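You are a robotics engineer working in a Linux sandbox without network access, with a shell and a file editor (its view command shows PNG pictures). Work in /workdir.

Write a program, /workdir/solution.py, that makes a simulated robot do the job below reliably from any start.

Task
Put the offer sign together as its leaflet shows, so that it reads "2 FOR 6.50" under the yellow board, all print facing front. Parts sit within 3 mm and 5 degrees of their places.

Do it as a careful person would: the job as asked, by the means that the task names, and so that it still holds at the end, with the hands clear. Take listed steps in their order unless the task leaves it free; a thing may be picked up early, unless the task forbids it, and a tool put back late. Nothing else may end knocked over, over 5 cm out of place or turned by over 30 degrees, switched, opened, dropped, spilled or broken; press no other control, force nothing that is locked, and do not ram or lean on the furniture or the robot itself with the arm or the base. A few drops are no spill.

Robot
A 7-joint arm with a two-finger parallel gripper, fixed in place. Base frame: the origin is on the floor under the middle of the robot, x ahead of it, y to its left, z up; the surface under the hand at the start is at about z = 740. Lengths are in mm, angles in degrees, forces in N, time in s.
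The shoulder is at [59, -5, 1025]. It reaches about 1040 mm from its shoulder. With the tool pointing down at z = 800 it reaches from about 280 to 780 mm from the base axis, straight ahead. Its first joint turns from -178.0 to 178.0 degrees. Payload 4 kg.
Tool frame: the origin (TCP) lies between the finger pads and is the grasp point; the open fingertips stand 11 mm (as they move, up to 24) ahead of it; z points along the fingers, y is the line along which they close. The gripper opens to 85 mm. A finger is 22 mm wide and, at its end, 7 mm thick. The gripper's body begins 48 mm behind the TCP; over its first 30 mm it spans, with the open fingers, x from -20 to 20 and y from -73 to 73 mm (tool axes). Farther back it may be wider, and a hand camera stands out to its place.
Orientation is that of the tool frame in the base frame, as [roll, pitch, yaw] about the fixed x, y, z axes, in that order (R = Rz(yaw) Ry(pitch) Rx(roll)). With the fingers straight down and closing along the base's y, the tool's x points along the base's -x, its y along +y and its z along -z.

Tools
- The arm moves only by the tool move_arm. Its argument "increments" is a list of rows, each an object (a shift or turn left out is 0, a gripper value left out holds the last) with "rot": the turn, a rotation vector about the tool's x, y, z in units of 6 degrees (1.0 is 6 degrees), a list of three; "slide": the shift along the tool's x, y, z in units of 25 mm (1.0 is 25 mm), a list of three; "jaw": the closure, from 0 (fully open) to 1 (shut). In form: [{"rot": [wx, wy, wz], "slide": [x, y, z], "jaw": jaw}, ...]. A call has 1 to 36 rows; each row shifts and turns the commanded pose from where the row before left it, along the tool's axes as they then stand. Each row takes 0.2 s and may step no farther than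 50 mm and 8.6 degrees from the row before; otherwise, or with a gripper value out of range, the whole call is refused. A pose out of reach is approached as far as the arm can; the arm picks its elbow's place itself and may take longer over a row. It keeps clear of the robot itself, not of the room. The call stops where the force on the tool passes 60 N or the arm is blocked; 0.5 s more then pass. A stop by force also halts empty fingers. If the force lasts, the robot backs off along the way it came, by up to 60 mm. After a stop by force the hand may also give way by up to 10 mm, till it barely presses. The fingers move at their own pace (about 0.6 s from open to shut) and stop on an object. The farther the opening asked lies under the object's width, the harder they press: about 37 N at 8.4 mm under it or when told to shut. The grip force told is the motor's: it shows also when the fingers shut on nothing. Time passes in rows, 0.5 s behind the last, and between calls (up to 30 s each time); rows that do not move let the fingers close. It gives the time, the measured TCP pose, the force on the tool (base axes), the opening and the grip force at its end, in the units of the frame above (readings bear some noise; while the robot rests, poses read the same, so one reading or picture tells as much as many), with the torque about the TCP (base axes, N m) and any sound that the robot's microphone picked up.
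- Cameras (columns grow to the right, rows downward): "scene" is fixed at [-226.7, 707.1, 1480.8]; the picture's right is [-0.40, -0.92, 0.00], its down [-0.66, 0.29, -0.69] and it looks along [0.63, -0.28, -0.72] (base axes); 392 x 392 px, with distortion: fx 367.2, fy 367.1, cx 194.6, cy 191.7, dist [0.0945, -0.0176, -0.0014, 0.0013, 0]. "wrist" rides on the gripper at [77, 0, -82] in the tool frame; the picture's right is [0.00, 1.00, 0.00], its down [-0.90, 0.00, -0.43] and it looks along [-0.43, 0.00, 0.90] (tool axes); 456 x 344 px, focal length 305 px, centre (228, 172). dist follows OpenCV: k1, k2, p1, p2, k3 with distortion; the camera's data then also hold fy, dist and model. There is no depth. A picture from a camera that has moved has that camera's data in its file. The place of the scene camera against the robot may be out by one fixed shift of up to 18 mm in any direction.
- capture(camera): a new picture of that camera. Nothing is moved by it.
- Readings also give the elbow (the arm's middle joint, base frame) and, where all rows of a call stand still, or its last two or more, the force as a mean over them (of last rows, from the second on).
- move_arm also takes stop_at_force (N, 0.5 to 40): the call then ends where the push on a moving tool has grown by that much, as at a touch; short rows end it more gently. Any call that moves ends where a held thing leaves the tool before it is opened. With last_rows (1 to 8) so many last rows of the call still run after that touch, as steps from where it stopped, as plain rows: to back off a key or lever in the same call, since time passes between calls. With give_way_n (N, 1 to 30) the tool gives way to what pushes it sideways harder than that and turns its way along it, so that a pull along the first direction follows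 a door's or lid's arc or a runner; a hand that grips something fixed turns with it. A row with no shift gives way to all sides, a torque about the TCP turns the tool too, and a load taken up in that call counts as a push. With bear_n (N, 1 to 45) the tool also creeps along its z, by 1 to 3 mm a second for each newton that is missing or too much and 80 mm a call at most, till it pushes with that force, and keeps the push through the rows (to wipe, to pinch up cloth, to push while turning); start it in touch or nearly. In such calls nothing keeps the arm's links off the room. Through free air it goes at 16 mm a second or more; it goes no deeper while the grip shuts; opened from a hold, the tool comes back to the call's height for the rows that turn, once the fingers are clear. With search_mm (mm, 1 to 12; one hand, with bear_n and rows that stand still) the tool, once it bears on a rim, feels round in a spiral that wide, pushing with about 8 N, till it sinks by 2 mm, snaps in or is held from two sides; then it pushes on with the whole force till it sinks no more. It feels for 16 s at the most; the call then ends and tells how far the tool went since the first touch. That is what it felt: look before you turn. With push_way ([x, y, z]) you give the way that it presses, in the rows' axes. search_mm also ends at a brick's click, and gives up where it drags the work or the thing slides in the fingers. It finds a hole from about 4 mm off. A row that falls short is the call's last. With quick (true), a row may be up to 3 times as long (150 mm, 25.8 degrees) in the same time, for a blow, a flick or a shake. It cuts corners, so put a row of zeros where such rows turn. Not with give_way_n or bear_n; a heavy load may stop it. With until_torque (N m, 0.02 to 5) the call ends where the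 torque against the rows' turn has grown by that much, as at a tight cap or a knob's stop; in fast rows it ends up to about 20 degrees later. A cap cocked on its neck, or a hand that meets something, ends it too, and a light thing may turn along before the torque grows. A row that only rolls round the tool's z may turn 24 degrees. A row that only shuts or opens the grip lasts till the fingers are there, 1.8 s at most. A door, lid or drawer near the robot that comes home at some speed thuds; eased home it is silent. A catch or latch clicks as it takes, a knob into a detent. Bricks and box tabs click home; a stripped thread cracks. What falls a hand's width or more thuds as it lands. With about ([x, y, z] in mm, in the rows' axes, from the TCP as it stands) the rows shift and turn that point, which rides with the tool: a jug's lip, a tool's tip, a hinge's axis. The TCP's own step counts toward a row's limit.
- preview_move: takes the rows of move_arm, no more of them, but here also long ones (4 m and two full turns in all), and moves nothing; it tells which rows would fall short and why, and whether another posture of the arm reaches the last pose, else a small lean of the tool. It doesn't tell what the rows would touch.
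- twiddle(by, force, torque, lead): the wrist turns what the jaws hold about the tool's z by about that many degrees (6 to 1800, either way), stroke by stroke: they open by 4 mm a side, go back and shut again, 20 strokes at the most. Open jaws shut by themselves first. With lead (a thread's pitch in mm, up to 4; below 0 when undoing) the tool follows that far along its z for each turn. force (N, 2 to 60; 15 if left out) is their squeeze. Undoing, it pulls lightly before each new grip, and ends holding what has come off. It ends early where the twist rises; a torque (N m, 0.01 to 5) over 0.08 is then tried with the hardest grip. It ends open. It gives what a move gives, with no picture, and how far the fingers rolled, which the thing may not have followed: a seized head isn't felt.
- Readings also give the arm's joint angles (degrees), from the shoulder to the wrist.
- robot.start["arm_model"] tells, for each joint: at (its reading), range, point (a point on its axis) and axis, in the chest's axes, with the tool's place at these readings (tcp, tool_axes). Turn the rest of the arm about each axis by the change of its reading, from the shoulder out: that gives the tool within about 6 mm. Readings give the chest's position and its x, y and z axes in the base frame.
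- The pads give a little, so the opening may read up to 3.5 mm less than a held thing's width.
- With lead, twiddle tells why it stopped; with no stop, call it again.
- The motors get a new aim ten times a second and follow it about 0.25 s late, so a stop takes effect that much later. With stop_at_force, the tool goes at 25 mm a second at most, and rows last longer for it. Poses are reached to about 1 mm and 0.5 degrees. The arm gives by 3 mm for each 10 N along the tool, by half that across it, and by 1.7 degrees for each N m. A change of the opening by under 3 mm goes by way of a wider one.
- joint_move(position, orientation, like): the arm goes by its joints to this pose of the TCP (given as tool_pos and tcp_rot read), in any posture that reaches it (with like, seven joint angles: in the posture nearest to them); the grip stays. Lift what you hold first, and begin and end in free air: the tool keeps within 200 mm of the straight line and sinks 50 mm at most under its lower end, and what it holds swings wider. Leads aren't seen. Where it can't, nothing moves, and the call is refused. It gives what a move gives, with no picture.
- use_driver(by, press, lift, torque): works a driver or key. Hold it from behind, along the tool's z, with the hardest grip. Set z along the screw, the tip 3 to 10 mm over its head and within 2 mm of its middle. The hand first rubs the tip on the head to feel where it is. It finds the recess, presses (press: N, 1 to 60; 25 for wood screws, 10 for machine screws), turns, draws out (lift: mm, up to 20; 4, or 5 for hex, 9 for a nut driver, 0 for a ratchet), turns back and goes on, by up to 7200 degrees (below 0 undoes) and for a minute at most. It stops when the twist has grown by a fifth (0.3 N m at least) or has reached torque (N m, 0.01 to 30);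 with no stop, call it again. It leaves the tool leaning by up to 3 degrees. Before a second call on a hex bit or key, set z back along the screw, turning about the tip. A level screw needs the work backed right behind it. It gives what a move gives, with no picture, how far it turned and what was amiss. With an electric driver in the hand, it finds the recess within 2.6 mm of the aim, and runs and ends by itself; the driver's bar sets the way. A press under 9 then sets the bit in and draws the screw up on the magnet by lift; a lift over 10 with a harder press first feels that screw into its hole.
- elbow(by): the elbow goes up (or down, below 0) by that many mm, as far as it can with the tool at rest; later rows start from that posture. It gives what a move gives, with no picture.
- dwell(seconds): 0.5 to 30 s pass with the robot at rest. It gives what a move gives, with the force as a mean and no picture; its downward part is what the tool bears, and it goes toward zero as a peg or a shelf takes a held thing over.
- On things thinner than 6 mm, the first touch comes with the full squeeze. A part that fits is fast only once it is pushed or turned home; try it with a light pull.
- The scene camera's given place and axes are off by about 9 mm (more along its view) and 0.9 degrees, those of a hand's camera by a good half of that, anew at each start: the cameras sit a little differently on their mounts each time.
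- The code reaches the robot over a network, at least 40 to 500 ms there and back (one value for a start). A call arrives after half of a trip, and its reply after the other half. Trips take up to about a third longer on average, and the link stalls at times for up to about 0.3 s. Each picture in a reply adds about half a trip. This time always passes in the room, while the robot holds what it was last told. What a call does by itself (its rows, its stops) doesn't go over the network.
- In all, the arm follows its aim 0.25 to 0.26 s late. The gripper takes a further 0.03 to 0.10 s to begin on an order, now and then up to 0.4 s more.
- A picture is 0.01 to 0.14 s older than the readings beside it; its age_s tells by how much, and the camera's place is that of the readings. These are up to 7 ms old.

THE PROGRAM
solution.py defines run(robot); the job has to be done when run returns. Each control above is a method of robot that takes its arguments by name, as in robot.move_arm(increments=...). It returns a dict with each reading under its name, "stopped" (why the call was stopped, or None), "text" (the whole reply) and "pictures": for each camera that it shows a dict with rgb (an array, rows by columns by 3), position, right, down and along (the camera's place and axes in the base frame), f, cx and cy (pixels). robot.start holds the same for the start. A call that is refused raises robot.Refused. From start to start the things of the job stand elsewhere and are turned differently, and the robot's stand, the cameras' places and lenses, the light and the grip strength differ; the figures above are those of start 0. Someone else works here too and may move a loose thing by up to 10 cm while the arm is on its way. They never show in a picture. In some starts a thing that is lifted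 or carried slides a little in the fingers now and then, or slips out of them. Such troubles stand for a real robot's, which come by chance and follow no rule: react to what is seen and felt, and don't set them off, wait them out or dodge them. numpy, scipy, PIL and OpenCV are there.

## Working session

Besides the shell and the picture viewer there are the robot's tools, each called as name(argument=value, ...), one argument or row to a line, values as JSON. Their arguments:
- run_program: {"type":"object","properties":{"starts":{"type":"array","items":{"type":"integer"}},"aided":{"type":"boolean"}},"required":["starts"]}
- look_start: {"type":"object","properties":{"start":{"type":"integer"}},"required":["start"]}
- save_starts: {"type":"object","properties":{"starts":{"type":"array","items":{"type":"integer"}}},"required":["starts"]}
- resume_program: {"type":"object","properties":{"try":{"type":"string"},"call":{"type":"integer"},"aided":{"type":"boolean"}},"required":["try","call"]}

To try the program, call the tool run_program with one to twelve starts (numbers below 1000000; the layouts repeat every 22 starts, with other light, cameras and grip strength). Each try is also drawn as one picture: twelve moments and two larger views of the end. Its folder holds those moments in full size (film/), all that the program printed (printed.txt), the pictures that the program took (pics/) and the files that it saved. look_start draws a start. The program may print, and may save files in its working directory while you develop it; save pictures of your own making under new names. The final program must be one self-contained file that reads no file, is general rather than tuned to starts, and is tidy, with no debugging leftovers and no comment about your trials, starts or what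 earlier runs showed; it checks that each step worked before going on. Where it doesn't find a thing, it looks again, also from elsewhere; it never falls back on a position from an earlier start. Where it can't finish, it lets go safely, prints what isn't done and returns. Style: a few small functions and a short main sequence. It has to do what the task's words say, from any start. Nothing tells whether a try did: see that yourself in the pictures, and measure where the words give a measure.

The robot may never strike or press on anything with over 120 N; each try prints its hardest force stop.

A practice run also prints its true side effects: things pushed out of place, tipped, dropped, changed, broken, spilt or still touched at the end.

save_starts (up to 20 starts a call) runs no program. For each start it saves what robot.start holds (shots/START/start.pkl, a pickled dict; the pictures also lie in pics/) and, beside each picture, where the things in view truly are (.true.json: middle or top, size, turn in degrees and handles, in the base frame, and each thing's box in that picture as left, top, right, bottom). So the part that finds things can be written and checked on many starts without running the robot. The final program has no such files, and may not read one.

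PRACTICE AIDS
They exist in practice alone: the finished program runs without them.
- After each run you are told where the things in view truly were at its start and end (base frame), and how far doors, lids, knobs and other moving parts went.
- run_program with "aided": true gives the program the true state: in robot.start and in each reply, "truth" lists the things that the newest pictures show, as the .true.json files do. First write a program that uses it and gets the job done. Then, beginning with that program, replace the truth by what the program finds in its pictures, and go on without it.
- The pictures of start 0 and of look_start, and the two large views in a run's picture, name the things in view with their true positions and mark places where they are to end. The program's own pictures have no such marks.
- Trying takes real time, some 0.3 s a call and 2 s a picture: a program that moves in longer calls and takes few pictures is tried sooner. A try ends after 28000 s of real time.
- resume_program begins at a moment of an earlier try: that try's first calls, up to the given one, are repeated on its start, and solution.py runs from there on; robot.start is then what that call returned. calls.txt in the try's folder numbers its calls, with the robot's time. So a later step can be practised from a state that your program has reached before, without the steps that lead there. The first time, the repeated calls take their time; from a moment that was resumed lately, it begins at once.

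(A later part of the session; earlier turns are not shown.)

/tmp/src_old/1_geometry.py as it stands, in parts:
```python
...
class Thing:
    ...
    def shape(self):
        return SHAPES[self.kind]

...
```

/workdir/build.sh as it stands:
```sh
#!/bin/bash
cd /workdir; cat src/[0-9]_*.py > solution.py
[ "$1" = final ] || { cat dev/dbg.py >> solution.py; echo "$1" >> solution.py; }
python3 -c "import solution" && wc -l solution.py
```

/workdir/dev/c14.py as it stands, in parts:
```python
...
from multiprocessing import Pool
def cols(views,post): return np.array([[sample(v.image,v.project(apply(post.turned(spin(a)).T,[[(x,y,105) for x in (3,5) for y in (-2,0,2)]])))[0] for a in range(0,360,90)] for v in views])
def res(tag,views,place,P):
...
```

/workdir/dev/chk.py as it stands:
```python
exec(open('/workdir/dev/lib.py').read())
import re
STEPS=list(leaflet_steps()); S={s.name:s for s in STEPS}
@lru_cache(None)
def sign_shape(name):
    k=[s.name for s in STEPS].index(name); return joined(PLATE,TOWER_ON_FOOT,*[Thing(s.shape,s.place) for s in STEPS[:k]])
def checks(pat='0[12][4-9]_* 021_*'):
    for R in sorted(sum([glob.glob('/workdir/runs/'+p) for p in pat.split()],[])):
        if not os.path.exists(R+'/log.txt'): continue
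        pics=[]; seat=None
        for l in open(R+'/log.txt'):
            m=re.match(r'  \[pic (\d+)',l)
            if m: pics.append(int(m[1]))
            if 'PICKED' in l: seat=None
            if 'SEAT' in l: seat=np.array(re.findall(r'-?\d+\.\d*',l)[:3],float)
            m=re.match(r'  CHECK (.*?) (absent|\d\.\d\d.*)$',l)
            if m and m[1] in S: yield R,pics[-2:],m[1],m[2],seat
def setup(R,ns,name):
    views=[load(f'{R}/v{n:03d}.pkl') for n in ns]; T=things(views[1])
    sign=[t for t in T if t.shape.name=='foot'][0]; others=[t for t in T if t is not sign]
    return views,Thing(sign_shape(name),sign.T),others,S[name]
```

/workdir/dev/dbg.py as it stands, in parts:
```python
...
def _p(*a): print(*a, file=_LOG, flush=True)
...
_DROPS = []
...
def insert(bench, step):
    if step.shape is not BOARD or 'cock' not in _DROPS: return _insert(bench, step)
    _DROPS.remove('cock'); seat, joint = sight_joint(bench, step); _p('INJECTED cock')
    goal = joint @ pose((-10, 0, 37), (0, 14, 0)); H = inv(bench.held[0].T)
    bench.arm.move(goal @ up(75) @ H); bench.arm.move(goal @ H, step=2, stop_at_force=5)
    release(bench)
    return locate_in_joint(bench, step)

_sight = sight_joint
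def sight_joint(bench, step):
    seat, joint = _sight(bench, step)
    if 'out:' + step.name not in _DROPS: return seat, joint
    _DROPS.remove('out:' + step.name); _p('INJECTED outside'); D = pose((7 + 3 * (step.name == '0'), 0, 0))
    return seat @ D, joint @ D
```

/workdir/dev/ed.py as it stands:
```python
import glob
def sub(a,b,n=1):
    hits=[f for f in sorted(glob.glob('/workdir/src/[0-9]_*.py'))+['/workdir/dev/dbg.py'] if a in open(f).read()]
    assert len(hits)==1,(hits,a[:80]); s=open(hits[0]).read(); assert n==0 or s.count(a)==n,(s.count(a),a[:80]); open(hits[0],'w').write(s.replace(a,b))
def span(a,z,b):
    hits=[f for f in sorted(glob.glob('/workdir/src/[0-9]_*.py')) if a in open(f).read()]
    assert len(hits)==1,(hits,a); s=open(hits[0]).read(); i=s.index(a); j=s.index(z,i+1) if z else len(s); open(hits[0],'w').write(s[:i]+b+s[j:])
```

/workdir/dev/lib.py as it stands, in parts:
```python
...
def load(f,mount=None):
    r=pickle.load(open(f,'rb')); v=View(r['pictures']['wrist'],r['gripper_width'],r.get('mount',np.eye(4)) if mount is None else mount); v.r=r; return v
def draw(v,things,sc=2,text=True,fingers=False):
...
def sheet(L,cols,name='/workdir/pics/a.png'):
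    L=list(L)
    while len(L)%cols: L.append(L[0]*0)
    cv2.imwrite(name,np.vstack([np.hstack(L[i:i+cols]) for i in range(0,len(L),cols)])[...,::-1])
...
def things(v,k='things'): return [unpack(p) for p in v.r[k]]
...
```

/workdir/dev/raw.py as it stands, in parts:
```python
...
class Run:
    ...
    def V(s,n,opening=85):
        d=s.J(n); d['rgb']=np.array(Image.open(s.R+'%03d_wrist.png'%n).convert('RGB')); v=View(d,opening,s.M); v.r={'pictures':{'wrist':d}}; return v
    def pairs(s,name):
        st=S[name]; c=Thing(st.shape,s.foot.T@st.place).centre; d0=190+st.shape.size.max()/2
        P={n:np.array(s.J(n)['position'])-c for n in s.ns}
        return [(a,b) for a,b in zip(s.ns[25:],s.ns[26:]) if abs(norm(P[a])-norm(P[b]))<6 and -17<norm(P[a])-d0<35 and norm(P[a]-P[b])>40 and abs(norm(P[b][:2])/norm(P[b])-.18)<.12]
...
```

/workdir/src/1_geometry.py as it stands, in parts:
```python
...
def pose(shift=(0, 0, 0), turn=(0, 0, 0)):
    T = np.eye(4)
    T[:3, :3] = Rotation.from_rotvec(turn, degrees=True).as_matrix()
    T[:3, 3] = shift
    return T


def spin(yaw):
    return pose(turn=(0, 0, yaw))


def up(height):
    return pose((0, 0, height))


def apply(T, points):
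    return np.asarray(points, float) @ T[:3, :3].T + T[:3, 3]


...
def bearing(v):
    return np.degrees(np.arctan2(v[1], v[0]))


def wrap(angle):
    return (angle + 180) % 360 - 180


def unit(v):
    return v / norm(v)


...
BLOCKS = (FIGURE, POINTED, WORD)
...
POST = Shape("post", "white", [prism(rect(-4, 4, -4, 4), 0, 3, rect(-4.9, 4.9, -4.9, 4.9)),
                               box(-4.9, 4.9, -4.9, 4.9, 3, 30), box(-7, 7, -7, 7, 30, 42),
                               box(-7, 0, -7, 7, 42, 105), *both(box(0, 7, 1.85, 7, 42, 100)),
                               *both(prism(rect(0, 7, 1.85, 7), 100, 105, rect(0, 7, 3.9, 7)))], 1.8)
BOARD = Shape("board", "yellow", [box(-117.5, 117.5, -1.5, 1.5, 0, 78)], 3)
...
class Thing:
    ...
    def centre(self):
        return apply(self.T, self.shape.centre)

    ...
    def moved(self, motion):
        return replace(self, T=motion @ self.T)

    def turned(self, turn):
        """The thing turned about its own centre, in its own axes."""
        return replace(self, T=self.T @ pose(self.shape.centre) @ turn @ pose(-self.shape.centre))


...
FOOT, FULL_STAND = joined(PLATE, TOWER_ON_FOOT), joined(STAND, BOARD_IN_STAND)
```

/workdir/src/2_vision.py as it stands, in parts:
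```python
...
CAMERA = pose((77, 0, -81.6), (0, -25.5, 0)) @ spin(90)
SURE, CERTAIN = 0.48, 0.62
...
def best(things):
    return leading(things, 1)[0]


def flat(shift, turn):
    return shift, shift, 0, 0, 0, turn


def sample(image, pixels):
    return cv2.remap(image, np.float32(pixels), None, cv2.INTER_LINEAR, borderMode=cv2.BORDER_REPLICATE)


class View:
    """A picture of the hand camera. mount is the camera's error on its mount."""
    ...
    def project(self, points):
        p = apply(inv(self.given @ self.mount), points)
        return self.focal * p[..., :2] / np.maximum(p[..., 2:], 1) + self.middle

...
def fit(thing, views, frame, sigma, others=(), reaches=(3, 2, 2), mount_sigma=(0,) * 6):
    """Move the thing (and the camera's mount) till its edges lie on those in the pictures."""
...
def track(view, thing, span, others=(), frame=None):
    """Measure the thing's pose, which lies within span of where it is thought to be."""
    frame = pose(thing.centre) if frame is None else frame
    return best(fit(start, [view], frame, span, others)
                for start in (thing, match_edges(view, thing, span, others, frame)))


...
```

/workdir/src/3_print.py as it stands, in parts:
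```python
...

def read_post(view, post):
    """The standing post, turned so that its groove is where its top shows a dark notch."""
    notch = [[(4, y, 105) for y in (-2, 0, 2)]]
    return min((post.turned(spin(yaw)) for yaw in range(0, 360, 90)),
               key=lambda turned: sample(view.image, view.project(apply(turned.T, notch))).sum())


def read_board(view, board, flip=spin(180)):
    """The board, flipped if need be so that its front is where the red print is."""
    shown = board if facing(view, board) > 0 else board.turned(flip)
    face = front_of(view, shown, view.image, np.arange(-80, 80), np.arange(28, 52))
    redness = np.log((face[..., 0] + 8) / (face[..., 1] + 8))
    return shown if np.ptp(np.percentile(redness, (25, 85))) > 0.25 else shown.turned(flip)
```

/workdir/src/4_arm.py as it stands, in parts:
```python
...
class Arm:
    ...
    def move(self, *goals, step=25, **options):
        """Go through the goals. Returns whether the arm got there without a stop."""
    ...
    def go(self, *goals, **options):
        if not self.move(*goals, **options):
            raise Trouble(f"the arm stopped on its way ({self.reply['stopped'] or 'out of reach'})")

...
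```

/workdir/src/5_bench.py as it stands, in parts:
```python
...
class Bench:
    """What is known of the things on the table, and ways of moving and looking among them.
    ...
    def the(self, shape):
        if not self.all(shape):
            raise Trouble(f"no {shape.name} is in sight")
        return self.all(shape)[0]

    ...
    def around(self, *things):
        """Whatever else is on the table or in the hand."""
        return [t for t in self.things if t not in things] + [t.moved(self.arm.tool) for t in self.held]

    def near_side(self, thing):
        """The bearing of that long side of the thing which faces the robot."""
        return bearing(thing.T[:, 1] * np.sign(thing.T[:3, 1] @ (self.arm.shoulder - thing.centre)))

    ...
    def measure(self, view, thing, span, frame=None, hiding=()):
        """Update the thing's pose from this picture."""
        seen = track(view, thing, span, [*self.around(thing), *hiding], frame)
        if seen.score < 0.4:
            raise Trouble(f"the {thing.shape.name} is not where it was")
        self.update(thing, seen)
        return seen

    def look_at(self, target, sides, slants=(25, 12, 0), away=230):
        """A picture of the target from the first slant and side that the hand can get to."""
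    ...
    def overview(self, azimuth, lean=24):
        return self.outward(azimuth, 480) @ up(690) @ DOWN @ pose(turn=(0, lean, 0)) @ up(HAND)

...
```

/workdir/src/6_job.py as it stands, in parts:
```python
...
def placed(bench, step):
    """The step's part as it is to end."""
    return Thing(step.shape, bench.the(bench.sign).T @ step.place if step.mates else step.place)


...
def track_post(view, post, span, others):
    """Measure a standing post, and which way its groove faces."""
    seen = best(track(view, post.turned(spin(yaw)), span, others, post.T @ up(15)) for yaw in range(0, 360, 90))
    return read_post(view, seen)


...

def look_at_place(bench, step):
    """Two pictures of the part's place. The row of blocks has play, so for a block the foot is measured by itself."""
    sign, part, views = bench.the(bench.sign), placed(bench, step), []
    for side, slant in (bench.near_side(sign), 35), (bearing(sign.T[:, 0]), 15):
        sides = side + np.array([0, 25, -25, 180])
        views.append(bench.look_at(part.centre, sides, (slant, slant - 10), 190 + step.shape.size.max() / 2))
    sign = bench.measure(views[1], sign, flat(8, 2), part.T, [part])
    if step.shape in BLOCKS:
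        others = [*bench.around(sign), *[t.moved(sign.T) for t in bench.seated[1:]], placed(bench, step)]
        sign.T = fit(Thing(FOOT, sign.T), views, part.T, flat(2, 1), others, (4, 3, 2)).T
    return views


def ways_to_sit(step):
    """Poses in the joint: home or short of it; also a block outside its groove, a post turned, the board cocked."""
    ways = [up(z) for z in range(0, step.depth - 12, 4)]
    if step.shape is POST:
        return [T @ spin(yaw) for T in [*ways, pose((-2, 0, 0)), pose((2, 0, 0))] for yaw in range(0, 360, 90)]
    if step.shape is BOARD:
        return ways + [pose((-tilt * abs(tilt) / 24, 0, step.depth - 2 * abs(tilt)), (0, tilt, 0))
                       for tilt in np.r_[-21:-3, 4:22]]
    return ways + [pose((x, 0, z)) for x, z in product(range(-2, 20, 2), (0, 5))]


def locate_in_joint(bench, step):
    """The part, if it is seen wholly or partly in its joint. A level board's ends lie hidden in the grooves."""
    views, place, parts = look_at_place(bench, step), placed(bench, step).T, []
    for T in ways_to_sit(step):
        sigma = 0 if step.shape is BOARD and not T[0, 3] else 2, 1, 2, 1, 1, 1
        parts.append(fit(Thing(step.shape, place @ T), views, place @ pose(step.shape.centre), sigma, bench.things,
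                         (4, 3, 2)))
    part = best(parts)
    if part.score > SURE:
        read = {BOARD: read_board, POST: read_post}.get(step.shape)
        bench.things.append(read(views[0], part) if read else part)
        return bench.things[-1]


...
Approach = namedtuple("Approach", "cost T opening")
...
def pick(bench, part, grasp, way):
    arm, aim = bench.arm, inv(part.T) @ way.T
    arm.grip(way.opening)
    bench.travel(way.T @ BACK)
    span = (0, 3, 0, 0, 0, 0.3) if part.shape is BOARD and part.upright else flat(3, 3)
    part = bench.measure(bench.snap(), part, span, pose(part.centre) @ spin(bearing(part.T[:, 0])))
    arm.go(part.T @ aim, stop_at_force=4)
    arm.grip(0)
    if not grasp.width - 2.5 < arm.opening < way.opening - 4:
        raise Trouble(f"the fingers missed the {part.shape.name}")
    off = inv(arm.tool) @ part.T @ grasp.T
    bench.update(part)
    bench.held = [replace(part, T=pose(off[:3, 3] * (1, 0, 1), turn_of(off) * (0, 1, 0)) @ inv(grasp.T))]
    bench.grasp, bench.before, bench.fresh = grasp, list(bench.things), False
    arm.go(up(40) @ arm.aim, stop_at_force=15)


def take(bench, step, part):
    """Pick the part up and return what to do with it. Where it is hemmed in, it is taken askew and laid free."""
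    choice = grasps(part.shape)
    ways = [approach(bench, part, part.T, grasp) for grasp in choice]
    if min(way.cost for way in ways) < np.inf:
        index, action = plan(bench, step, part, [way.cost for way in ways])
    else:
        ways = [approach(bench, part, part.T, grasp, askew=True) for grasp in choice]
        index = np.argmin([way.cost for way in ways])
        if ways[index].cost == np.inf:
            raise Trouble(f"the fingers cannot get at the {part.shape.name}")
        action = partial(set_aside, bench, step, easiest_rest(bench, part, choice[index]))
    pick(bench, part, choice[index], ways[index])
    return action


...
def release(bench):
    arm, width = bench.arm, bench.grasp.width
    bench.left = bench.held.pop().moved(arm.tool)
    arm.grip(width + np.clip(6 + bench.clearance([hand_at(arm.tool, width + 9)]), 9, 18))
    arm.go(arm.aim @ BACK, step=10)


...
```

```bash
cd /workdir && python3 - <<'E'
s=open('dev/c14.py').read()
s=s.replace("[[(x,y,105) for x in (3,5) for y in (-2,0,2)]])))[0]","[[(x,y,105) for y in range(-7,8)] for x in range(8)])))")
open('dev/c14.py','w').write(s)
E
python3 dev/c14.py; cat > dev/c15.py <<'E'
import pickle,numpy as np
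np.set_printoptions(precision=1,suppress=True)
O=pickle.load(open('/tmp/posts.pkl','rb'))
T={('026_start255',147):1,('027_start283',90):2,('410',471):1,('410',505):1}
for xs,ys,cs in [((3,5),(-2,0,2),(5,)),((4,),(-2,0,2),(5,)),((5,),(-2,0,2),(5,)),((5,),(-1,0,1),(5,)),((4,),(-1,0,1),(5,)),((4,5),(-1,0,1),(5,))]:
    M=[]
    for tag,s,k,c in O:
        true=T.get((tag[0],np.ravel(tag[1])[0]),0)
        m=c[:,:,list(xs)][:,:,:,[y+7 for y in ys]].mean((2,3)); ref=np.median(c[:,:,5,12],1)
        o=np.linalg.norm(m-ref[:,None],axis=2).sum(0); M.append((o[true]/np.delete(o,true).max(),o[true]-np.delete(o,true).max()))
    M=np.array(M); print(xs,ys,np.sort(M[:,0])[:6],np.median(M[:,0]).round(1),np.sort(M[:,1])[:4])
E
python3 dev/c15.py
```

```text
(3, 5) (-2, 0, 2) [1.8 2.4 2.6 2.6 2.6 2.6] 5.2 [35.  49.7 57.3 57.7]
(4,) (-2, 0, 2) [1.2 2.1 2.3 2.4 2.5 2.6] 6.0 [11.4 53.5 59.6 59.6]
(5,) (-2, 0, 2) [2.7 2.7 2.8 2.8 2.9 2.9] 8.6 [48.3 49.9 54.7 56. ]
(5,) (-1, 0, 1) [1.9 1.9 2.2 2.3 2.3 2.5] 6.0 [35.7 43.3 57.2 57.4]
(4,) (-1, 0, 1) [1.5 1.7 1.8 2.  2.1 2.2] 6.3 [33.7 42.8 51.4 56.5]
(4, 5) (-1, 0, 1) [2.  2.  2.3 2.4 2.4 2.4] 7.3 [39.2 54.5 57.4 59.6]
```

```bash
cd /workdir && python3 - <<'E'
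exec(open('dev/ed.py').read())
span('def read_post(view, post):','def read_board','''def read_post(views, post):
    """The standing post, turned so that its groove is on the side where its top differs most from its corners."""
    posts = [post.turned(spin(yaw)) for yaw in range(0, 360, 90)]
    points = [apply(turned.T, [(5, y, 105) for y in (5, 2, 0, -2)]) for turned in posts]
    tops = [sample(view.image, view.project(points)) for view in views]
    return posts[np.argmax(sum(norm(top[:, 1:].mean(1) - np.median(top[:, 0], 0), axis=1) for top in tops))]


''')
sub('return read_post(view, seen)','return read_post([view], seen)')
sub('''    if part.score > SURE:
        read = {BOARD: read_board, POST: read_post}.get(step.shape)
        bench.things.append(read(views[0], part) if read else part)
        return bench.things[-1]
''','''    if part.score > SURE:
        read = {BOARD: partial(read_board, views[0]), POST: partial(read_post, views)}.get(step.shape)
        bench.things.append(read(part) if read else part)
        return bench.things[-1]
''')
E
./build.sh final; cat > dev/c16.py <<'E'
exec(open('/workdir/dev/raw.py').read())
from multiprocessing import Pool
D='''030_start341 233 514 -35 233 515;030_start342 315 533 -46 316 533;030_start343 237 522 -65 236 523;030_start344 243 586 126 244 585;030_start345 258 534 134 258 535;030_start346 260 -507 -139 259 -507;030_start347 332 463 -41 332 464;030_start348 298 526 -46 299 526;030_start349 353 455 -46 354 455;030_start350 280 462 -44 281 462;030_start351 336 561 -42 336 562;033_start400 310 491 -59 310 490;033_start401 234 532 -29 233 533;033_start402 309 444 140 310 443;033_start408 315 533 -46 315 533;033_start411 258 534 134 256 536;033_start412 259 -507 -139 260 -508;033_start414 298 526 -46 298 527;033_start416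 280 462 -44 280 462;033_start418 332 477 -47 332 477;031_start335 234 532 -29 233 533;031_start340 286 481 -43 285 482'''
def one(l):
    n,*v=l.split(); x,y,a,bx,by=map(float,v); r=Run(n,x,y,a); pr=r.pairs('board')
    if not pr: return None
    views=[r.V(k) for k in pr[-1]]; st=S['board']; sign=Thing(sign_shape('board'),r.foot.T); part=Thing(BOARD,sign.T@st.place)
    sign=track(views[1],sign,flat(8,2),[part],part.T)
    return n,pr[-1],(np.array([bx-x,by-y])@r.foot.T[:2,0]),[(v.r['pictures']['wrist'],v.mount) for v in views],sign.T
with Pool(2) as p: O=[o for o in p.map(one,D.split(';')) if o]
pickle.dump(O,open('/tmp/boards.pkl','wb'))
E
python3 dev/c16.py; cat > dev/c17.py <<'E'
exec(open('/workdir/dev/raw.py').read())
st=S['board']; L=[]
for n,ns,true,vs,T in pickle.load(open('/tmp/boards.pkl','rb')):
    views=[View(p,85,m) for p,m in vs]; sign=Thing(sign_shape('board'),T); place=T@st.place; part=Thing(BOARD,place)
    F=fit(Thing(FOOT,T),views,place,flat(2,1),[Thing(s.shape,T@s.place) for s in STEPS],(4,3,2)).T
    P=[fit(Thing(BOARD,place@pose((x,0,0))),views,place@pose(BOARD.centre),(2,1,2,1,1,1),[sign],(4,3,2)) for x in (-2,0,2)]
    print(n[-3:],'%.1f'%true,'foot %.1f'%(inv(T)@F)[0,3],np.array([(inv(place)@p.centre.tolist().__add__([1]))[0] for p in P]).round(1),np.array([p.score for p in P]))
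    if n[-3:] in ('411','343'):
        for v,(p,m) in zip(views,vs): v.r={'pictures':{'wrist':p}}; L.append(draw(v,[],1.3,text=False))
sheet(L,2)
E
python3 dev/c17.py
```

```text
1423 solution.py
341 -0.6 foot -0.0 [-0.3 -0.1  0. ] [0.93 0.93 0.93]
342 0.7 foot 0.1 [-0.4 -0.   0.2] [0.89 0.88 0.88]
343 -1.3 foot 0.9 [-0.4 -0.   0.2] [0.93 0.93 0.93]
344 -1.4 foot -0.3 [-1.3  0.4  0.7] [0.88 0.89 0.88]
345 0.7 foot 0.3 [-0.1  0.2  0.4] [0.88 0.86 0.86]
346 0.7 foot -0.4 [-0.5 -0.3 -0.1] [0.86 0.86 0.86]
347 -0.7 foot 0.4 [-0.3  0.1  0.4] [0.85 0.85 0.85]
348 0.7 foot -0.0 [0.3 0.6 0.7] [0.84 0.84 0.84]
349 0.7 foot 0.1 [0.1 0.3 0.4] [0.89 0.89 0.89]
350 0.7 foot -0.0 [-0.2 -0.   0.2] [0.86 0.86 0.86]
351 -0.7 foot 0.5 [-0.3  0.6  0.8] [0.84 0.84 0.84]
400 0.9 foot -0.2 [0.3 0.7 0.9] [0.88 0.89 0.88]
401 -1.4 foot 0.5 [0.2 0.3 0.4] [0.78 0.78 0.78]
402 -1.4 foot -0.4 [-1.7 -0.3 -0.1] [0.88 0.88 0.88]
408 0.0 foot -0.1 [-0.4 -0.2  0. ] [0.86 0.86 0.86]
411 2.8 foot -0.2 [1.  1.8 2. ] [0.89 0.9  0.9 ]
412 -0.1 foot -0.2 [0.1 0.3 0.5] [0.86 0.86 0.87]
414 -0.7 foot 0.0 [-0.5 -0.4 -0.2] [0.91 0.91 0.91]
416 0.0 foot 1.1 [0.3 0.7 0.8] [0.91 0.91 0.91]
418 0.0 foot 0.5 [-0.5 -0.1  0.2] [0.91 0.91 0.91]
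335 -1.4 foot 0.1 [-1.2 -1.1 -0.2] [0.83 0.83 0.82]
340 -1.4 foot 0.1 [-0.7 -0.6 -0.4] [0.9 0.9 0.9]
```

View /workdir/pics/a.png

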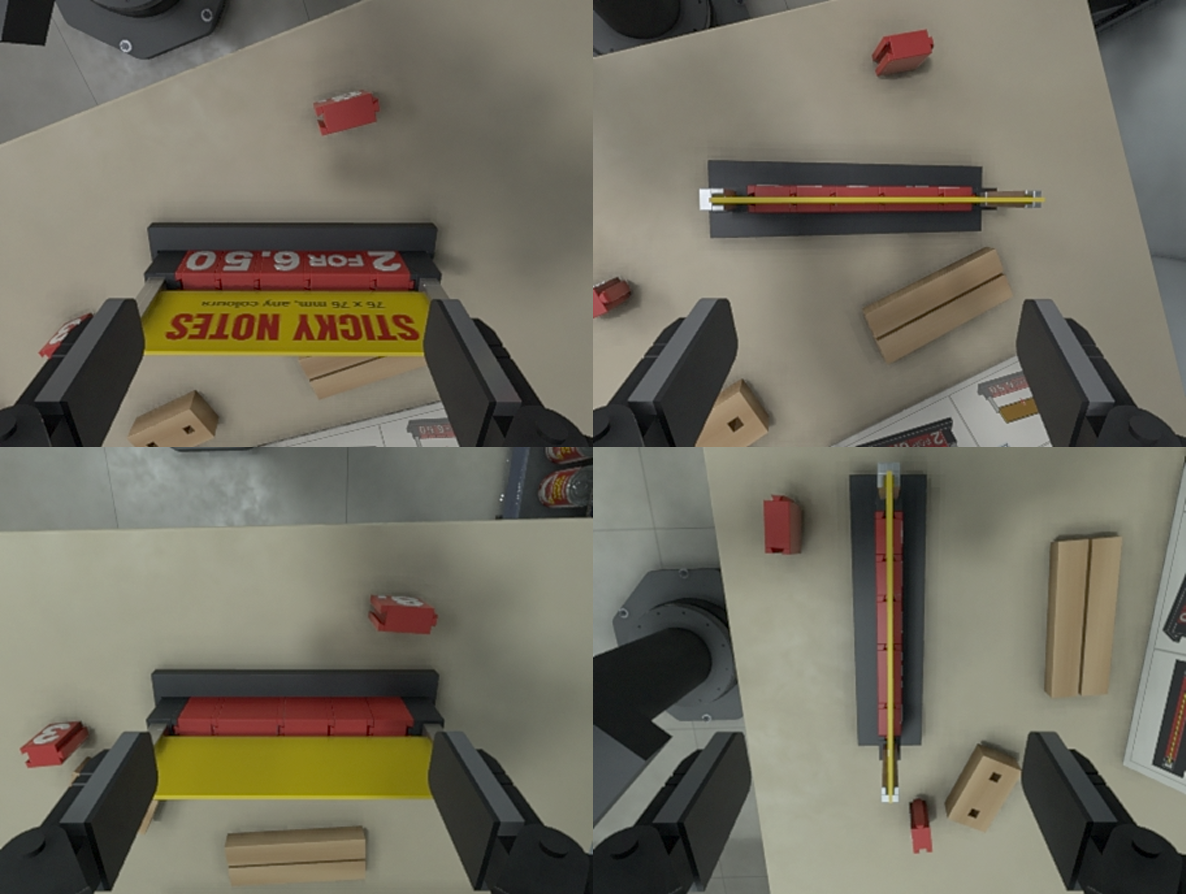

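```bash
cd /workdir && python3 - <<'E'
exec(open('dev/ed.py').read())
span('def look_at_place(bench, step):','def ways_to_sit','''def look_at_place(bench, step):
    """Two pictures of the part's place. The row of blocks has play, so the foot is also measured by itself."""
    sign, part, size, views = bench.the(bench.sign), placed(bench, step), step.shape.size.max(), []
    for side, slant, least in (bench.near_side(sign), 35, 1.65 * size), (bearing(sign.T[:, 0]), 15, 0):
        sides = side + np.array([0, 25, -25, 180])
        views.append(bench.look_at(part.centre, sides, (slant, slant - 10), max(190 + size / 2, least)))
    sign = bench.measure(views[1], sign, flat(8, 2), part.T, [part])
    if step.shape in (*BLOCKS, BOARD):
        others = [*bench.around(sign), *[t.moved(sign.T) for t in bench.seated[1:]], placed(bench, step)]
        sign.T = fit(Thing(FOOT, sign.T), views, part.T, flat(2, 1), others, (4, 3, 2)).T
    return views


''')
span('def locate_in_joint(bench, step):','    if part.score > SURE:\n        read =','''def locate_in_joint(bench, step):
    """The part, if it is seen wholly or partly in its joint."""
    views, place = look_at_place(bench, step), placed(bench, step).T
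    part = best(fit(Thing(step.shape, place @ T), views, place @ pose(step.shape.centre), (2, 1, 2, 1, 1, 1),
                    bench.things, (4, 3, 2)) for T in ways_to_sit(step))
''')
sub('''list(bench.things), False
    arm.go(up(40) @ arm.aim, stop_at_force=15)
''','''list(bench.things), False
''')
sub('''    pick(bench, part, choice[index], ways[index])
''','''    pick(bench, part, choice[index], ways[index])
    bench.arm.go(up(40) @ bench.arm.aim, stop_at_force=15)
''')
sub('''    release(bench)
    return locate_in_joint(bench, step)


def in_place''','''    release(bench)
    part = locate_in_joint(bench, step)
    return centre_board(bench, step, part) if part and step.shape is BOARD else part


def centre_board(bench, step, board):
    """The board has play between the posts: if it sits to one side, slide it to the middle."""
    along = board.T[:3, 0]
    shift = along * ((placed(bench, step).centre - board.centre) @ along)
    if norm(shift) < 1.4 or not in_place(bench, step, board.moved(pose(shift))):
        return board
    pick(bench, board, bench.grasp, Approach(0, board.T @ bench.grasp.T, 20))
    bench.arm.move(pose(shift) @ bench.arm.aim, step=1, stop_at_force=3)
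    release(bench)
    return locate_in_joint(bench, step)


def in_place''')
E
cat >> dev/dbg.py <<'E'

_sight2 = sight_joint
def sight_joint(bench, step):
    seat, joint = _sight2(bench, step)
    for k, x in ('side+', 3), ('side-', -2.6):
        if step.shape is BOARD and k in _DROPS: _DROPS.remove(k); _p('INJECTED', k); seat = seat @ pose((x, 0, 0))
    return seat, joint
E
./build.sh "_SETS=[['side+'], ['side-'], ['cock','side+']]"
cat > dev/c18.py <<'E'
exec(open('/workdir/dev/raw.py').read())
# which side view of the board is chosen in each layout
for s in range(22):
    class R: start=pickle.load(open(f'/workdir/shots/{s}/start.pkl','rb'))
    b=Bench(R); t=[t for t in json.load(open(f'/workdir/shots/{s}/pics/000_scene.true.json'))['things'] if t['name']=='sign foot'][0]
    sign=Thing(sign_shape('board'),pose((*t['centre'][:2],740),(0,0,t['yaw']))); b.things=[sign]; b.look_from=lambda T:T; b.arm.aim=b.overview(bearing(sign.centre))
    c=Thing(BOARD,sign.T@S['board'].place).centre; side=b.near_side(sign); o=[]
    for b.swing in (0,30):
        try: e=(b.look_at(c,side+np.array([0,25,-25,180]),(35,25),388)@CAMERA)[:3,3]-c; o.append((round(wrap(bearing(e)-side)),round(np.degrees(np.arccos(unit(e)[2])))))
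        except Trouble: o.append(None)
    print(s,o,end='; ')
E
python3 dev/c18.py
```

```text
1558 solution.py
0 [(0, 35), (30, 35)]; 1 [(0, 35), (30, 35)]; 2 [(0, 35), (30, 35)]; 3 [(0, 35), (30, 35)]; 4 [(0, 35), (30, 35)]; 5 [(0, 35), (30, 35)]; 6 [(0, 35), (30, 35)]; 7 [(0, 35), (30, 35)]; 8 [(25, 35), (30, 35)]; 9 [(0, 35), (30, 35)]; 10 [(0, 35), (30, 35)]; 11 [(0, 35), (30, 35)]; 12 [(0, 35), (30, 35)]; 13 [(0, 35), (30, 35)]; 14 [(0, 35), (30, 35)]; 15 [(0, 35), (30, 35)]; 16 [(0, 35), (30, 35)]; 17 [(0, 35), (30, 35)]; 18 [(0, 35), (30, 35)]; 19 [(0, 35), (30, 35)]; 20 [(0, 35), (30, 35)]; 21 [(0, 35), (30, 35)]; 
```

run_program(
  starts=[421,426,429,432,433,434],
)

```text
start 421: the program ran to its end; ended at 1012 s after 383 calls; force stops 0; side effects: none; picture: runs/034_start421/film.png
truly, at the start (base frame, mm): sign foot middle [424.0, 430.0, 771.0], turned -47.0 degrees; figure two block middle [192.0, 613.0, 765.0], turned -27.0 degrees; word block middle [275.0, 682.0, 765.0], turned -108.0 degrees; figure six block middle [463.0, 262.0, 765.0], turned -119.0 degrees; figure five block middle [276.0, 552.0, 765.0], turned -135.0 degrees; figure zero block middle [202.0, 534.0, 765.0], turned 67.0 degrees; end piece middle [393.0, 654.0, 765.0], turned -136.0 degrees; grooved post middle [649.0, 400.0, 798.0], turned -133.0 degrees; grooved post middle [687.0, 364.0, 798.0], turned -133.0 degrees; offer board middle [491.0, 530.0, 785.0], turned -66.0 degrees; figure eight block middle [264.0, 465.0, 765.0], turned -50.0 degrees; arm sleeve pack middle [-297.0, 764.0, 981.0], turned 39.0 degrees
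truly, at the end (base frame, mm): sign foot middle [424.0, 430.0, 771.0], turned -47.0 degrees; figure two block middle [364.0, 495.0, 777.0], turned -47.0 degrees; word block middle [396.0, 461.0, 777.0], turned -47.0 degrees; figure six block middle [431.0, 423.0, 777.0], turned -47.0 degrees; figure five block middle [458.0, 395.0, 777.0], turned -47.0 degrees; figure zero block middle [482.0, 369.0, 777.0], turned -48.0 degrees; end piece middle [503.0, 346.0, 777.0], turned -47.0 degrees; grooved post middle [343.0, 517.0, 824.0], turned -47.0 degrees; grooved post middle [506.0, 343.0, 824.0], turned 133.0 degrees; offer board middle [424.0, 431.0, 853.0], turned -47.0 degrees; card holder middle [491.0, 530.0, 751.0], turned -66.0 degrees; figure eight block middle [264.0, 465.0, 765.0], turned -50.0 degrees; figure three block middle [589.0, 316.0, 765.0], turned -40.0 degrees
truly, parts that move: brown mailer left inner wall turns from 90 (shut) to 0 (open) degrees: 0 at the start, 0 to 0 on the way, 0 at the end; brown mailer left wall top turns from 90 (shut) to 0 (open) degrees: 0 at the start, 0 to 0 on the way, 0 at the end; brown mailer left outer wall turns from 90 (shut) to 0 (open) degrees: -0 at the start, -0 to -0 on the way, -0 at the end; brown mailer left front ear turns from 90 (shut) to 0 (open) degrees: -0 at the start, -0 to -0 on the way, -0 at the end
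Setback: the arm stopped on its way (stopped in row 14: the held thing left the tool; the commanded pose is now the measured one).

start 426: the program ran to its end; ended at 884 s after 334 calls; force stops 0; side effects: none; picture: runs/034_start426/film.png
truly, at the start (base frame, mm): sign foot middle [329.0, 315.0, 771.0], turned 140.0 degrees; figure two block middle [523.0, 87.0, 765.0], turned -165.0 degrees; word block middle [195.0, 530.0, 765.0], turned -166.0 degrees; figure six block middle [205.0, 262.0, 765.0], turned 161.0 degrees; figure five block middle [368.0, 609.0, 765.0], turned -134.0 degrees; figure zero block middle [125.0, 476.0, 765.0], turned 34.0 degrees; end piece middle [397.0, 372.0, 765.0], turned -82.0 degrees; grooved post middle [563.0, 270.0, 798.0], turned -166.0 degrees; grooved post middle [575.0, 219.0, 798.0], turned -166.0 degrees; offer board middle [407.0, 478.0, 785.0], turned -45.0 degrees; figure three block middle [482.0, 210.0, 765.0], turned -40.0 degrees; post holder middle [569.0, 244.0, 755.0], turned -76.0 degrees; pen carton middle [559.0, 28.0, 749.0], turned 44.0 degrees; index tab carton middle [672.0, 134.0, 749.0], turned 49.0 degrees
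truly, at the end (base frame, mm): sign foot middle [329.0, 315.0, 771.0], turned 140.0 degrees; figure two block middle [396.0, 258.0, 777.0], turned 140.0 degrees; word block middle [360.0, 289.0, 777.0], turned 139.0 degrees; figure six block middle [321.0, 322.0, 777.0], turned 140.0 degrees; figure five block middle [291.0, 348.0, 777.0], turned 140.0 degrees; figure zero block middle [264.0, 370.0, 777.0], turned 140.0 degrees; end piece middle [241.0, 390.0, 777.0], turned 140.0 degrees; grooved post middle [420.0, 238.0, 824.0], turned 140.0 degrees; grooved post middle [237.0, 393.0, 824.0], turned -40.0 degrees; offer board middle [330.0, 315.0, 853.0], turned 140.0 degrees; sign leaflet middle [586.0, 633.0, 873.0], turned -49.0 degrees; card holder middle [407.0, 478.0, 751.0], turned -45.0 degrees
truly, parts that move: brown mailer left wall top turns from 90 (shut) to 0 (open) degrees: 0 at the start, 0 to 0 on the way, 0 at the end; brown mailer left outer wall turns from 90 (shut) to 0 (open) degrees: -0 at the start, -0 to -0 on the way, -0 at the end; brown mailer left front ear turns from 90 (shut) to 0 (open) degrees: -0 at the start, -0 to -0 on the way, -0 at the end; brown mailer left inner wall turns from 90 (shut) to 0 (open) degrees: 0 at the start, 0 to 0 on the way, 0 at the end; brown mailer left back ear turns from 90 (shut) to 0 (open) degrees: 0 at the start, 0 to 0 on the way, 0 at the end
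Setback: the part has slipped out of the fingers.

start 429: the program ran to its end; ended at 979 s after 344 calls; force stops 0; side effects: none; picture: runs/034_start429/film.png
truly, at the start (base frame, mm): sign foot middle [233.0, 514.0, 771.0], turned -35.0 degrees; figure two block middle [232.0, 637.0, 765.0], turned 138.0 degrees; word block middle [137.0, 420.0, 765.0], turned -132.0 degrees; figure six block middle [254.0, 335.0, 765.0], turned -113.0 degrees; figure five block middle [162.0, 719.0, 765.0], turned -21.0 degrees; figure zero block middle [90.0, 667.0, 765.0], turned 154.0 degrees; end piece middle [38.0, 629.0, 765.0], turned 156.0 degrees; grooved post middle [464.0, 481.0, 798.0], turned -104.0 degrees; grooved post middle [514.0, 468.0, 798.0], turned -104.0 degrees; offer board middle [311.0, 665.0, 785.0], turned -45.0 degrees; figure eight block middle [87.0, 500.0, 765.0], turned -50.0 degrees; figure three block middle [412.0, 352.0, 765.0], turned -40.0 degrees; card holder middle [310.0, 664.0, 751.0], turned -45.0 degrees; post holder middle [489.0, 474.0, 755.0], turned -14.0 degrees; pen carton middle [488.0, 170.0, 749.0], turned 44.0 degrees
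truly, at the end (base frame, mm): sign foot middle [233.0, 514.0, 771.0], turned -35.0 degrees; figure two block middle [161.0, 565.0, 777.0], turned -35.0 degrees; word block middle [199.0, 539.0, 777.0], turned -35.0 degrees; figure six block middle [240.0, 509.0, 777.0], turned -36.0 degrees; figure five block middle [272.0, 487.0, 777.0], turned -36.0 degrees; figure zero block middle [300.0, 467.0, 777.0], turned -35.0 degrees; end piece middle [325.0, 449.0, 777.0], turned -35.0 degrees; grooved post middle [136.0, 583.0, 824.0], turned -35.0 degrees; grooved post middle [329.0, 446.0, 824.0], turned 145.0 degrees; offer board middle [232.0, 514.0, 853.0], turned -35.0 degrees; card holder middle [310.0, 664.0, 751.0], turned -45.0 degrees; figure eight block middle [87.0, 500.0, 765.0], turned -50.0 degrees; sign leaflet middle [388.0, 824.0, 873.0], turned -49.0 degrees
truly, parts that move: brown mailer left back ear turns from 90 (shut) to 0 (open) degrees: 0 at the start, 0 to 0 on the way, 0 at the end; brown mailer left inner wall turns from 90 (shut) to 0 (open) degrees: 0 at the start, 0 to 0 on the way, 0 at the end; brown mailer left outer wall turns from 90 (shut) to 0 (open) degrees: -0 at the start, -0 to -0 on the way, -0 at the end; brown mailer left lid wing turns from 90 (shut) to 0 (open) degrees: 0 at the start, 0 to 0 on the way, 0 at the end; brown mailer left wall top turns from 90 (shut) to 0 (open) degrees: 0 at the start, 0 to 0 on the way, 0 at the end

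start 432: the program ran to its end; ended at 982 s after 340 calls; force stops 0; side effects: none; picture: runs/034_start432/film.png
truly, at the start (base frame, mm): sign foot middle [243.0, 586.0, 771.0], turned 126.0 degrees; figure two block middle [451.0, 306.0, 765.0], turned -116.0 degrees; word block middle [236.0, 421.0, 765.0], turned 22.0 degrees; figure six block middle [341.0, 325.0, 765.0], turned -34.0 degrees; figure five block middle [18.0, 660.0, 765.0], turned 113.0 degrees; figure zero block middle [83.0, 697.0, 765.0], turned 148.0 degrees; end piece middle [209.0, 821.0, 765.0], turned 32.0 degrees; grooved post middle [473.0, 499.0, 798.0], turned -111.0 degrees; grooved post middle [521.0, 480.0, 798.0], turned -111.0 degrees; offer board middle [381.0, 683.0, 785.0], turned -56.0 degrees; figure eight block middle [122.0, 536.0, 765.0], turned -50.0 degrees
truly, at the end (base frame, mm): sign foot middle [243.0, 586.0, 771.0], turned 126.0 degrees; figure two block middle [295.0, 515.0, 777.0], turned 126.0 degrees; word block middle [268.0, 553.0, 777.0], turned 126.0 degrees; figure six block middle [237.0, 594.0, 777.0], turned 126.0 degrees; figure five block middle [214.0, 626.0, 777.0], turned 125.0 degrees; figure zero block middle [194.0, 654.0, 777.0], turned 126.0 degrees; end piece middle [176.0, 679.0, 777.0], turned 126.0 degrees; grooved post middle [314.0, 490.0, 824.0], turned 126.0 degrees; grooved post middle [173.0, 683.0, 824.0], turned -54.0 degrees; offer board middle [244.0, 586.0, 853.0], turned 126.0 degrees; figure eight block middle [122.0, 536.0, 765.0], turned -50.0 degrees; card holder middle [381.0, 684.0, 751.0], turned -56.0 degrees
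truly, parts that move: brown mailer left outer wall turns from 90 (shut) to 0 (open) degrees: -0 at the start, -0 to -0 on the way, -0 at the end; brown mailer left wall top turns from 90 (shut) to 0 (open) degrees: 0 at the start, 0 to 0 on the way, 0 at the end; brown mailer left inner wall turns from 90 (shut) to 0 (open) degrees: 0 at the start, 0 to 0 on the way, 0 at the end; brown mailer left front ear turns from 90 (shut) to 0 (open) degrees: -0 at the start, -0 to -0 on the way, -0 at the end; brown mailer front wall turns from 90 (shut) to 0 (open) degrees: 0 at the start, 0 to 0 on the way, 0 at the end; brown mailer left back ear turns from 90 (shut) to 0 (open) degrees: 0 at the start, 0 to 0 on the way, 0 at the end

start 433: the program ran to its end; ended at 897 s after 336 calls; force stops 0; side effects: none; picture: runs/034_start433/film.png
truly, at the start (base frame, mm): sign foot middle [258.0, 534.0, 771.0], turned 134.0 degrees; figure two block middle [374.0, 325.0, 765.0], turned 60.0 degrees; word block middle [432.0, 230.0, 765.0], turned 171.0 degrees; figure six block middle [349.0, 582.0, 765.0], turned -24.0 degrees; figure five block middle [230.0, 794.0, 765.0], turned 126.0 degrees; figure zero block middle [-2.0, 635.0, 765.0], turned 63.0 degrees; end piece middle [286.0, 673.0, 765.0], turned -174.0 degrees; grooved post middle [462.0, 492.0, 798.0], turned -160.0 degrees; grooved post middle [479.0, 443.0, 798.0], turned -160.0 degrees; offer board middle [393.0, 666.0, 785.0], turned -42.0 degrees; pen carton middle [523.0, 205.0, 749.0], turned 44.0 degrees; figure three block middle [447.0, 387.0, 765.0], turned -40.0 degrees; index tab carton middle [636.0, 311.0, 749.0], turned 49.0 degrees; brown mailer left inner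 wall middle [618.0, 153.0, 741.0], turned to 0.0 degrees (shut 90.0, open 0.0); brown mailer left wall top middle [642.0, 130.0, 741.0], turned to 0.0 degrees (shut 90.0, open 0.0); post holder middle [470.0, 468.0, 755.0], turned -70.0 degrees
truly, at the end (base frame, mm): sign foot middle [258.0, 534.0, 771.0], turned 134.0 degrees; figure two block middle [318.0, 470.0, 777.0], turned 134.0 degrees; word block middle [287.0, 504.0, 777.0], turned 134.0 degrees; figure six block middle [251.0, 541.0, 777.0], turned 134.0 degrees; figure five block middle [224.0, 570.0, 777.0], turned 134.0 degrees; figure zero block middle [200.0, 594.0, 777.0], turned 134.0 degrees; end piece middle [178.0, 617.0, 777.0], turned 134.0 degrees; grooved post middle [340.0, 448.0, 824.0], turned 134.0 degrees; grooved post middle [175.0, 620.0, 824.0], turned -46.0 degrees; offer board middle [258.0, 535.0, 853.0], turned 134.0 degrees; figure eight block middle [122.0, 536.0, 765.0], turned -50.0 degrees; card holder middle [399.0, 672.0, 751.0], turned -43.0 degrees
truly, parts that move: brown mailer left inner wall turns from 90 (shut) to 0 (open) degrees: 0 at the start, 0 to 0 on the way, 0 at the end; brown mailer left wall top turns from 90 (shut) to 0 (open) degrees: 0 at the start, 0 to 0 on the way, 0 at the end; brown mailer left outer wall turns from 90 (shut) to 0 (open) degrees: -0 at the start, -0 to -0 on the way, -0 at the end; brown mailer left front ear turns from 90 (shut) to 0 (open) degrees: -0 at the start, -0 to -0 on the way, -0 at the end; brown mailer left back ear turns from 90 (shut) to 0 (open) degrees: 0 at the start, 0 to 0 on the way, 0 at the end

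start 434: the program ran to its end; ended at 872 s after 346 calls; force stops 0; side effects: none; picture: runs/034_start434/film.png
truly, at the start (base frame, mm): sign foot middle [260.0, -507.0, 771.0], turned -139.0 degrees; figure two block middle [69.0, -536.0, 765.0], turned 44.0 degrees; word block middle [22.0, -634.0, 765.0], turned 145.0 degrees; figure six block middle [-103.0, -667.0, 765.0], turned -117.0 degrees; figure five block middle [480.0, -462.0, 765.0], turned 129.0 degrees; figure zero block middle [552.0, -415.0, 765.0], turned 102.0 degrees; end piece middle [156.0, -488.0, 765.0], turned 112.0 degrees; grooved post middle [193.0, -718.0, 798.0], turned 107.0 degrees; grooved post middle [144.0, -734.0, 798.0], turned 107.0 degrees; offer board middle [345.0, -593.0, 785.0], turned -120.0 degrees; figure eight block middle [218.0, -370.0, 765.0], turned -140.0 degrees; figure three block middle [69.0, -695.0, 765.0], turned -130.0 degrees; card holder middle [344.0, -593.0, 751.0], turned -120.0 degrees; post holder middle [168.0, -726.0, 755.0], turned -163.0 degrees
truly, at the end (base frame, mm): sign foot middle [260.0, -507.0, 771.0], turned -139.0 degrees; figure two block middle [325.0, -449.0, 777.0], turned -139.0 degrees; word block middle [290.0, -480.0, 777.0], turned -139.0 degrees; figure six block middle [252.0, -514.0, 777.0], turned -138.0 degrees; figure five block middle [222.0, -541.0, 777.0], turned -138.0 degrees; figure zero block middle [197.0, -563.0, 777.0], turned -139.0 degrees; end piece middle [174.0, -584.0, 777.0], turned -139.0 degrees; grooved post middle [349.0, -429.0, 824.0], turned -139.0 degrees; grooved post middle [170.0, -587.0, 824.0], turned 42.0 degrees; offer board middle [259.0, -508.0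, 853.0], turned -139.0 degrees; card holder middle [345.0, -594.0, 751.0], turned -120.0 degrees; sign leaflet middle [482.0, -713.0, 873.0], turned -136.0 degrees; figure eight block middle [218.0, -370.0, 765.0], turned -140.0 degrees; post holder middle [168.0, -726.0, 755.0], turned -163.0 degrees
truly, parts that move: brown mailer left inner wall turns from 90 (shut) to 0 (open) degrees: 0 at the start, 0 to 0 on the way, 0 at the end
```

```bash
cd /workdir && cp -r src bak/src_034; for R in runs/034_*; do echo "== $R"; sed -n '/STEP board/,$p' $R/log.txt | grep -E "INJECTED|TROUBLE|SEAT|CHECK|move False.*'step': 1," | cut -c1-90 | head -14; done
```

```text
== runs/034_start421
INJECTED side-
  SEAT [-1.6  0.3  6.5] [ 0.2 -0.1 -0.2]
  CHECK board 0.93 [-0.8 -0.4  0.2] [ 0.2 -0.2 -0.3]
== runs/034_start426
INJECTED side-
  SEAT [-1.6 -0.6  0.1] [ 0.1 -0.  -0.1]
  CHECK board 0.75 [-0.8 -0.1  1.8] [ 0.1  0.2 -0.1]
== runs/034_start429
INJECTED side+
INJECTED cock
  SEAT [-9.   0.7 36.1] [ 0.  13.9 -0.2]
  CHECK board 0.84 [-3.5 -0.1 25.4] [ 0.1 19.4 -0.3]
  SEAT [-0.5 -0.6  1.3] [-0.2 -0.2 -0. ]
  CHECK board 0.92 [-0.4 -0.4  1. ] [ 0.5  0.1 -0.1]
== runs/034_start432
INJECTED side-
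  SEAT [-1.7 -0.   0.7] [-0.2 -0.1  0.1]
  CHECK board 0.88 [-0.6 -0.4  0.6] [-0.2  0.1 -0.1]
== runs/034_start433
INJECTED side+
INJECTED cock
  SEAT [-11.   -0.6  36.2] [ 0.1 14.9 -0. ]
  CHECK board 0.79 [-2.7 -0.1 25.4] [-0.3 19.3  0.4]
  SEAT [ 0.5 -0.7  1.7] [ 0.1 -0.2  0.1]
  CHECK board 0.87 [-0.6 -0.1  1.7] [-0.3 -0.   0.2]
== runs/034_start434
INJECTED side+
  SEAT [ 4.1  0.7 -1.5] [ 0.1 -0.4  0.1]
  CHECK board 0.91 [3.2 0.6 0.5] [ 0.8 -1.1 -0. ]
  SEAT [3.3 1.  1.5] [ 0.8 -1.3  0.1]
  CHECK board 0.88 [3.2 0.1 1.1] [ 0.8 -0.8  0.1]
  SEAT [0.4 0.6 2.2] [-0.1 -0.1 -0.3]
  CHECK board 0.86 [ 0.7 -0.2  1.7] [-0.1  0.  -0.1]
```

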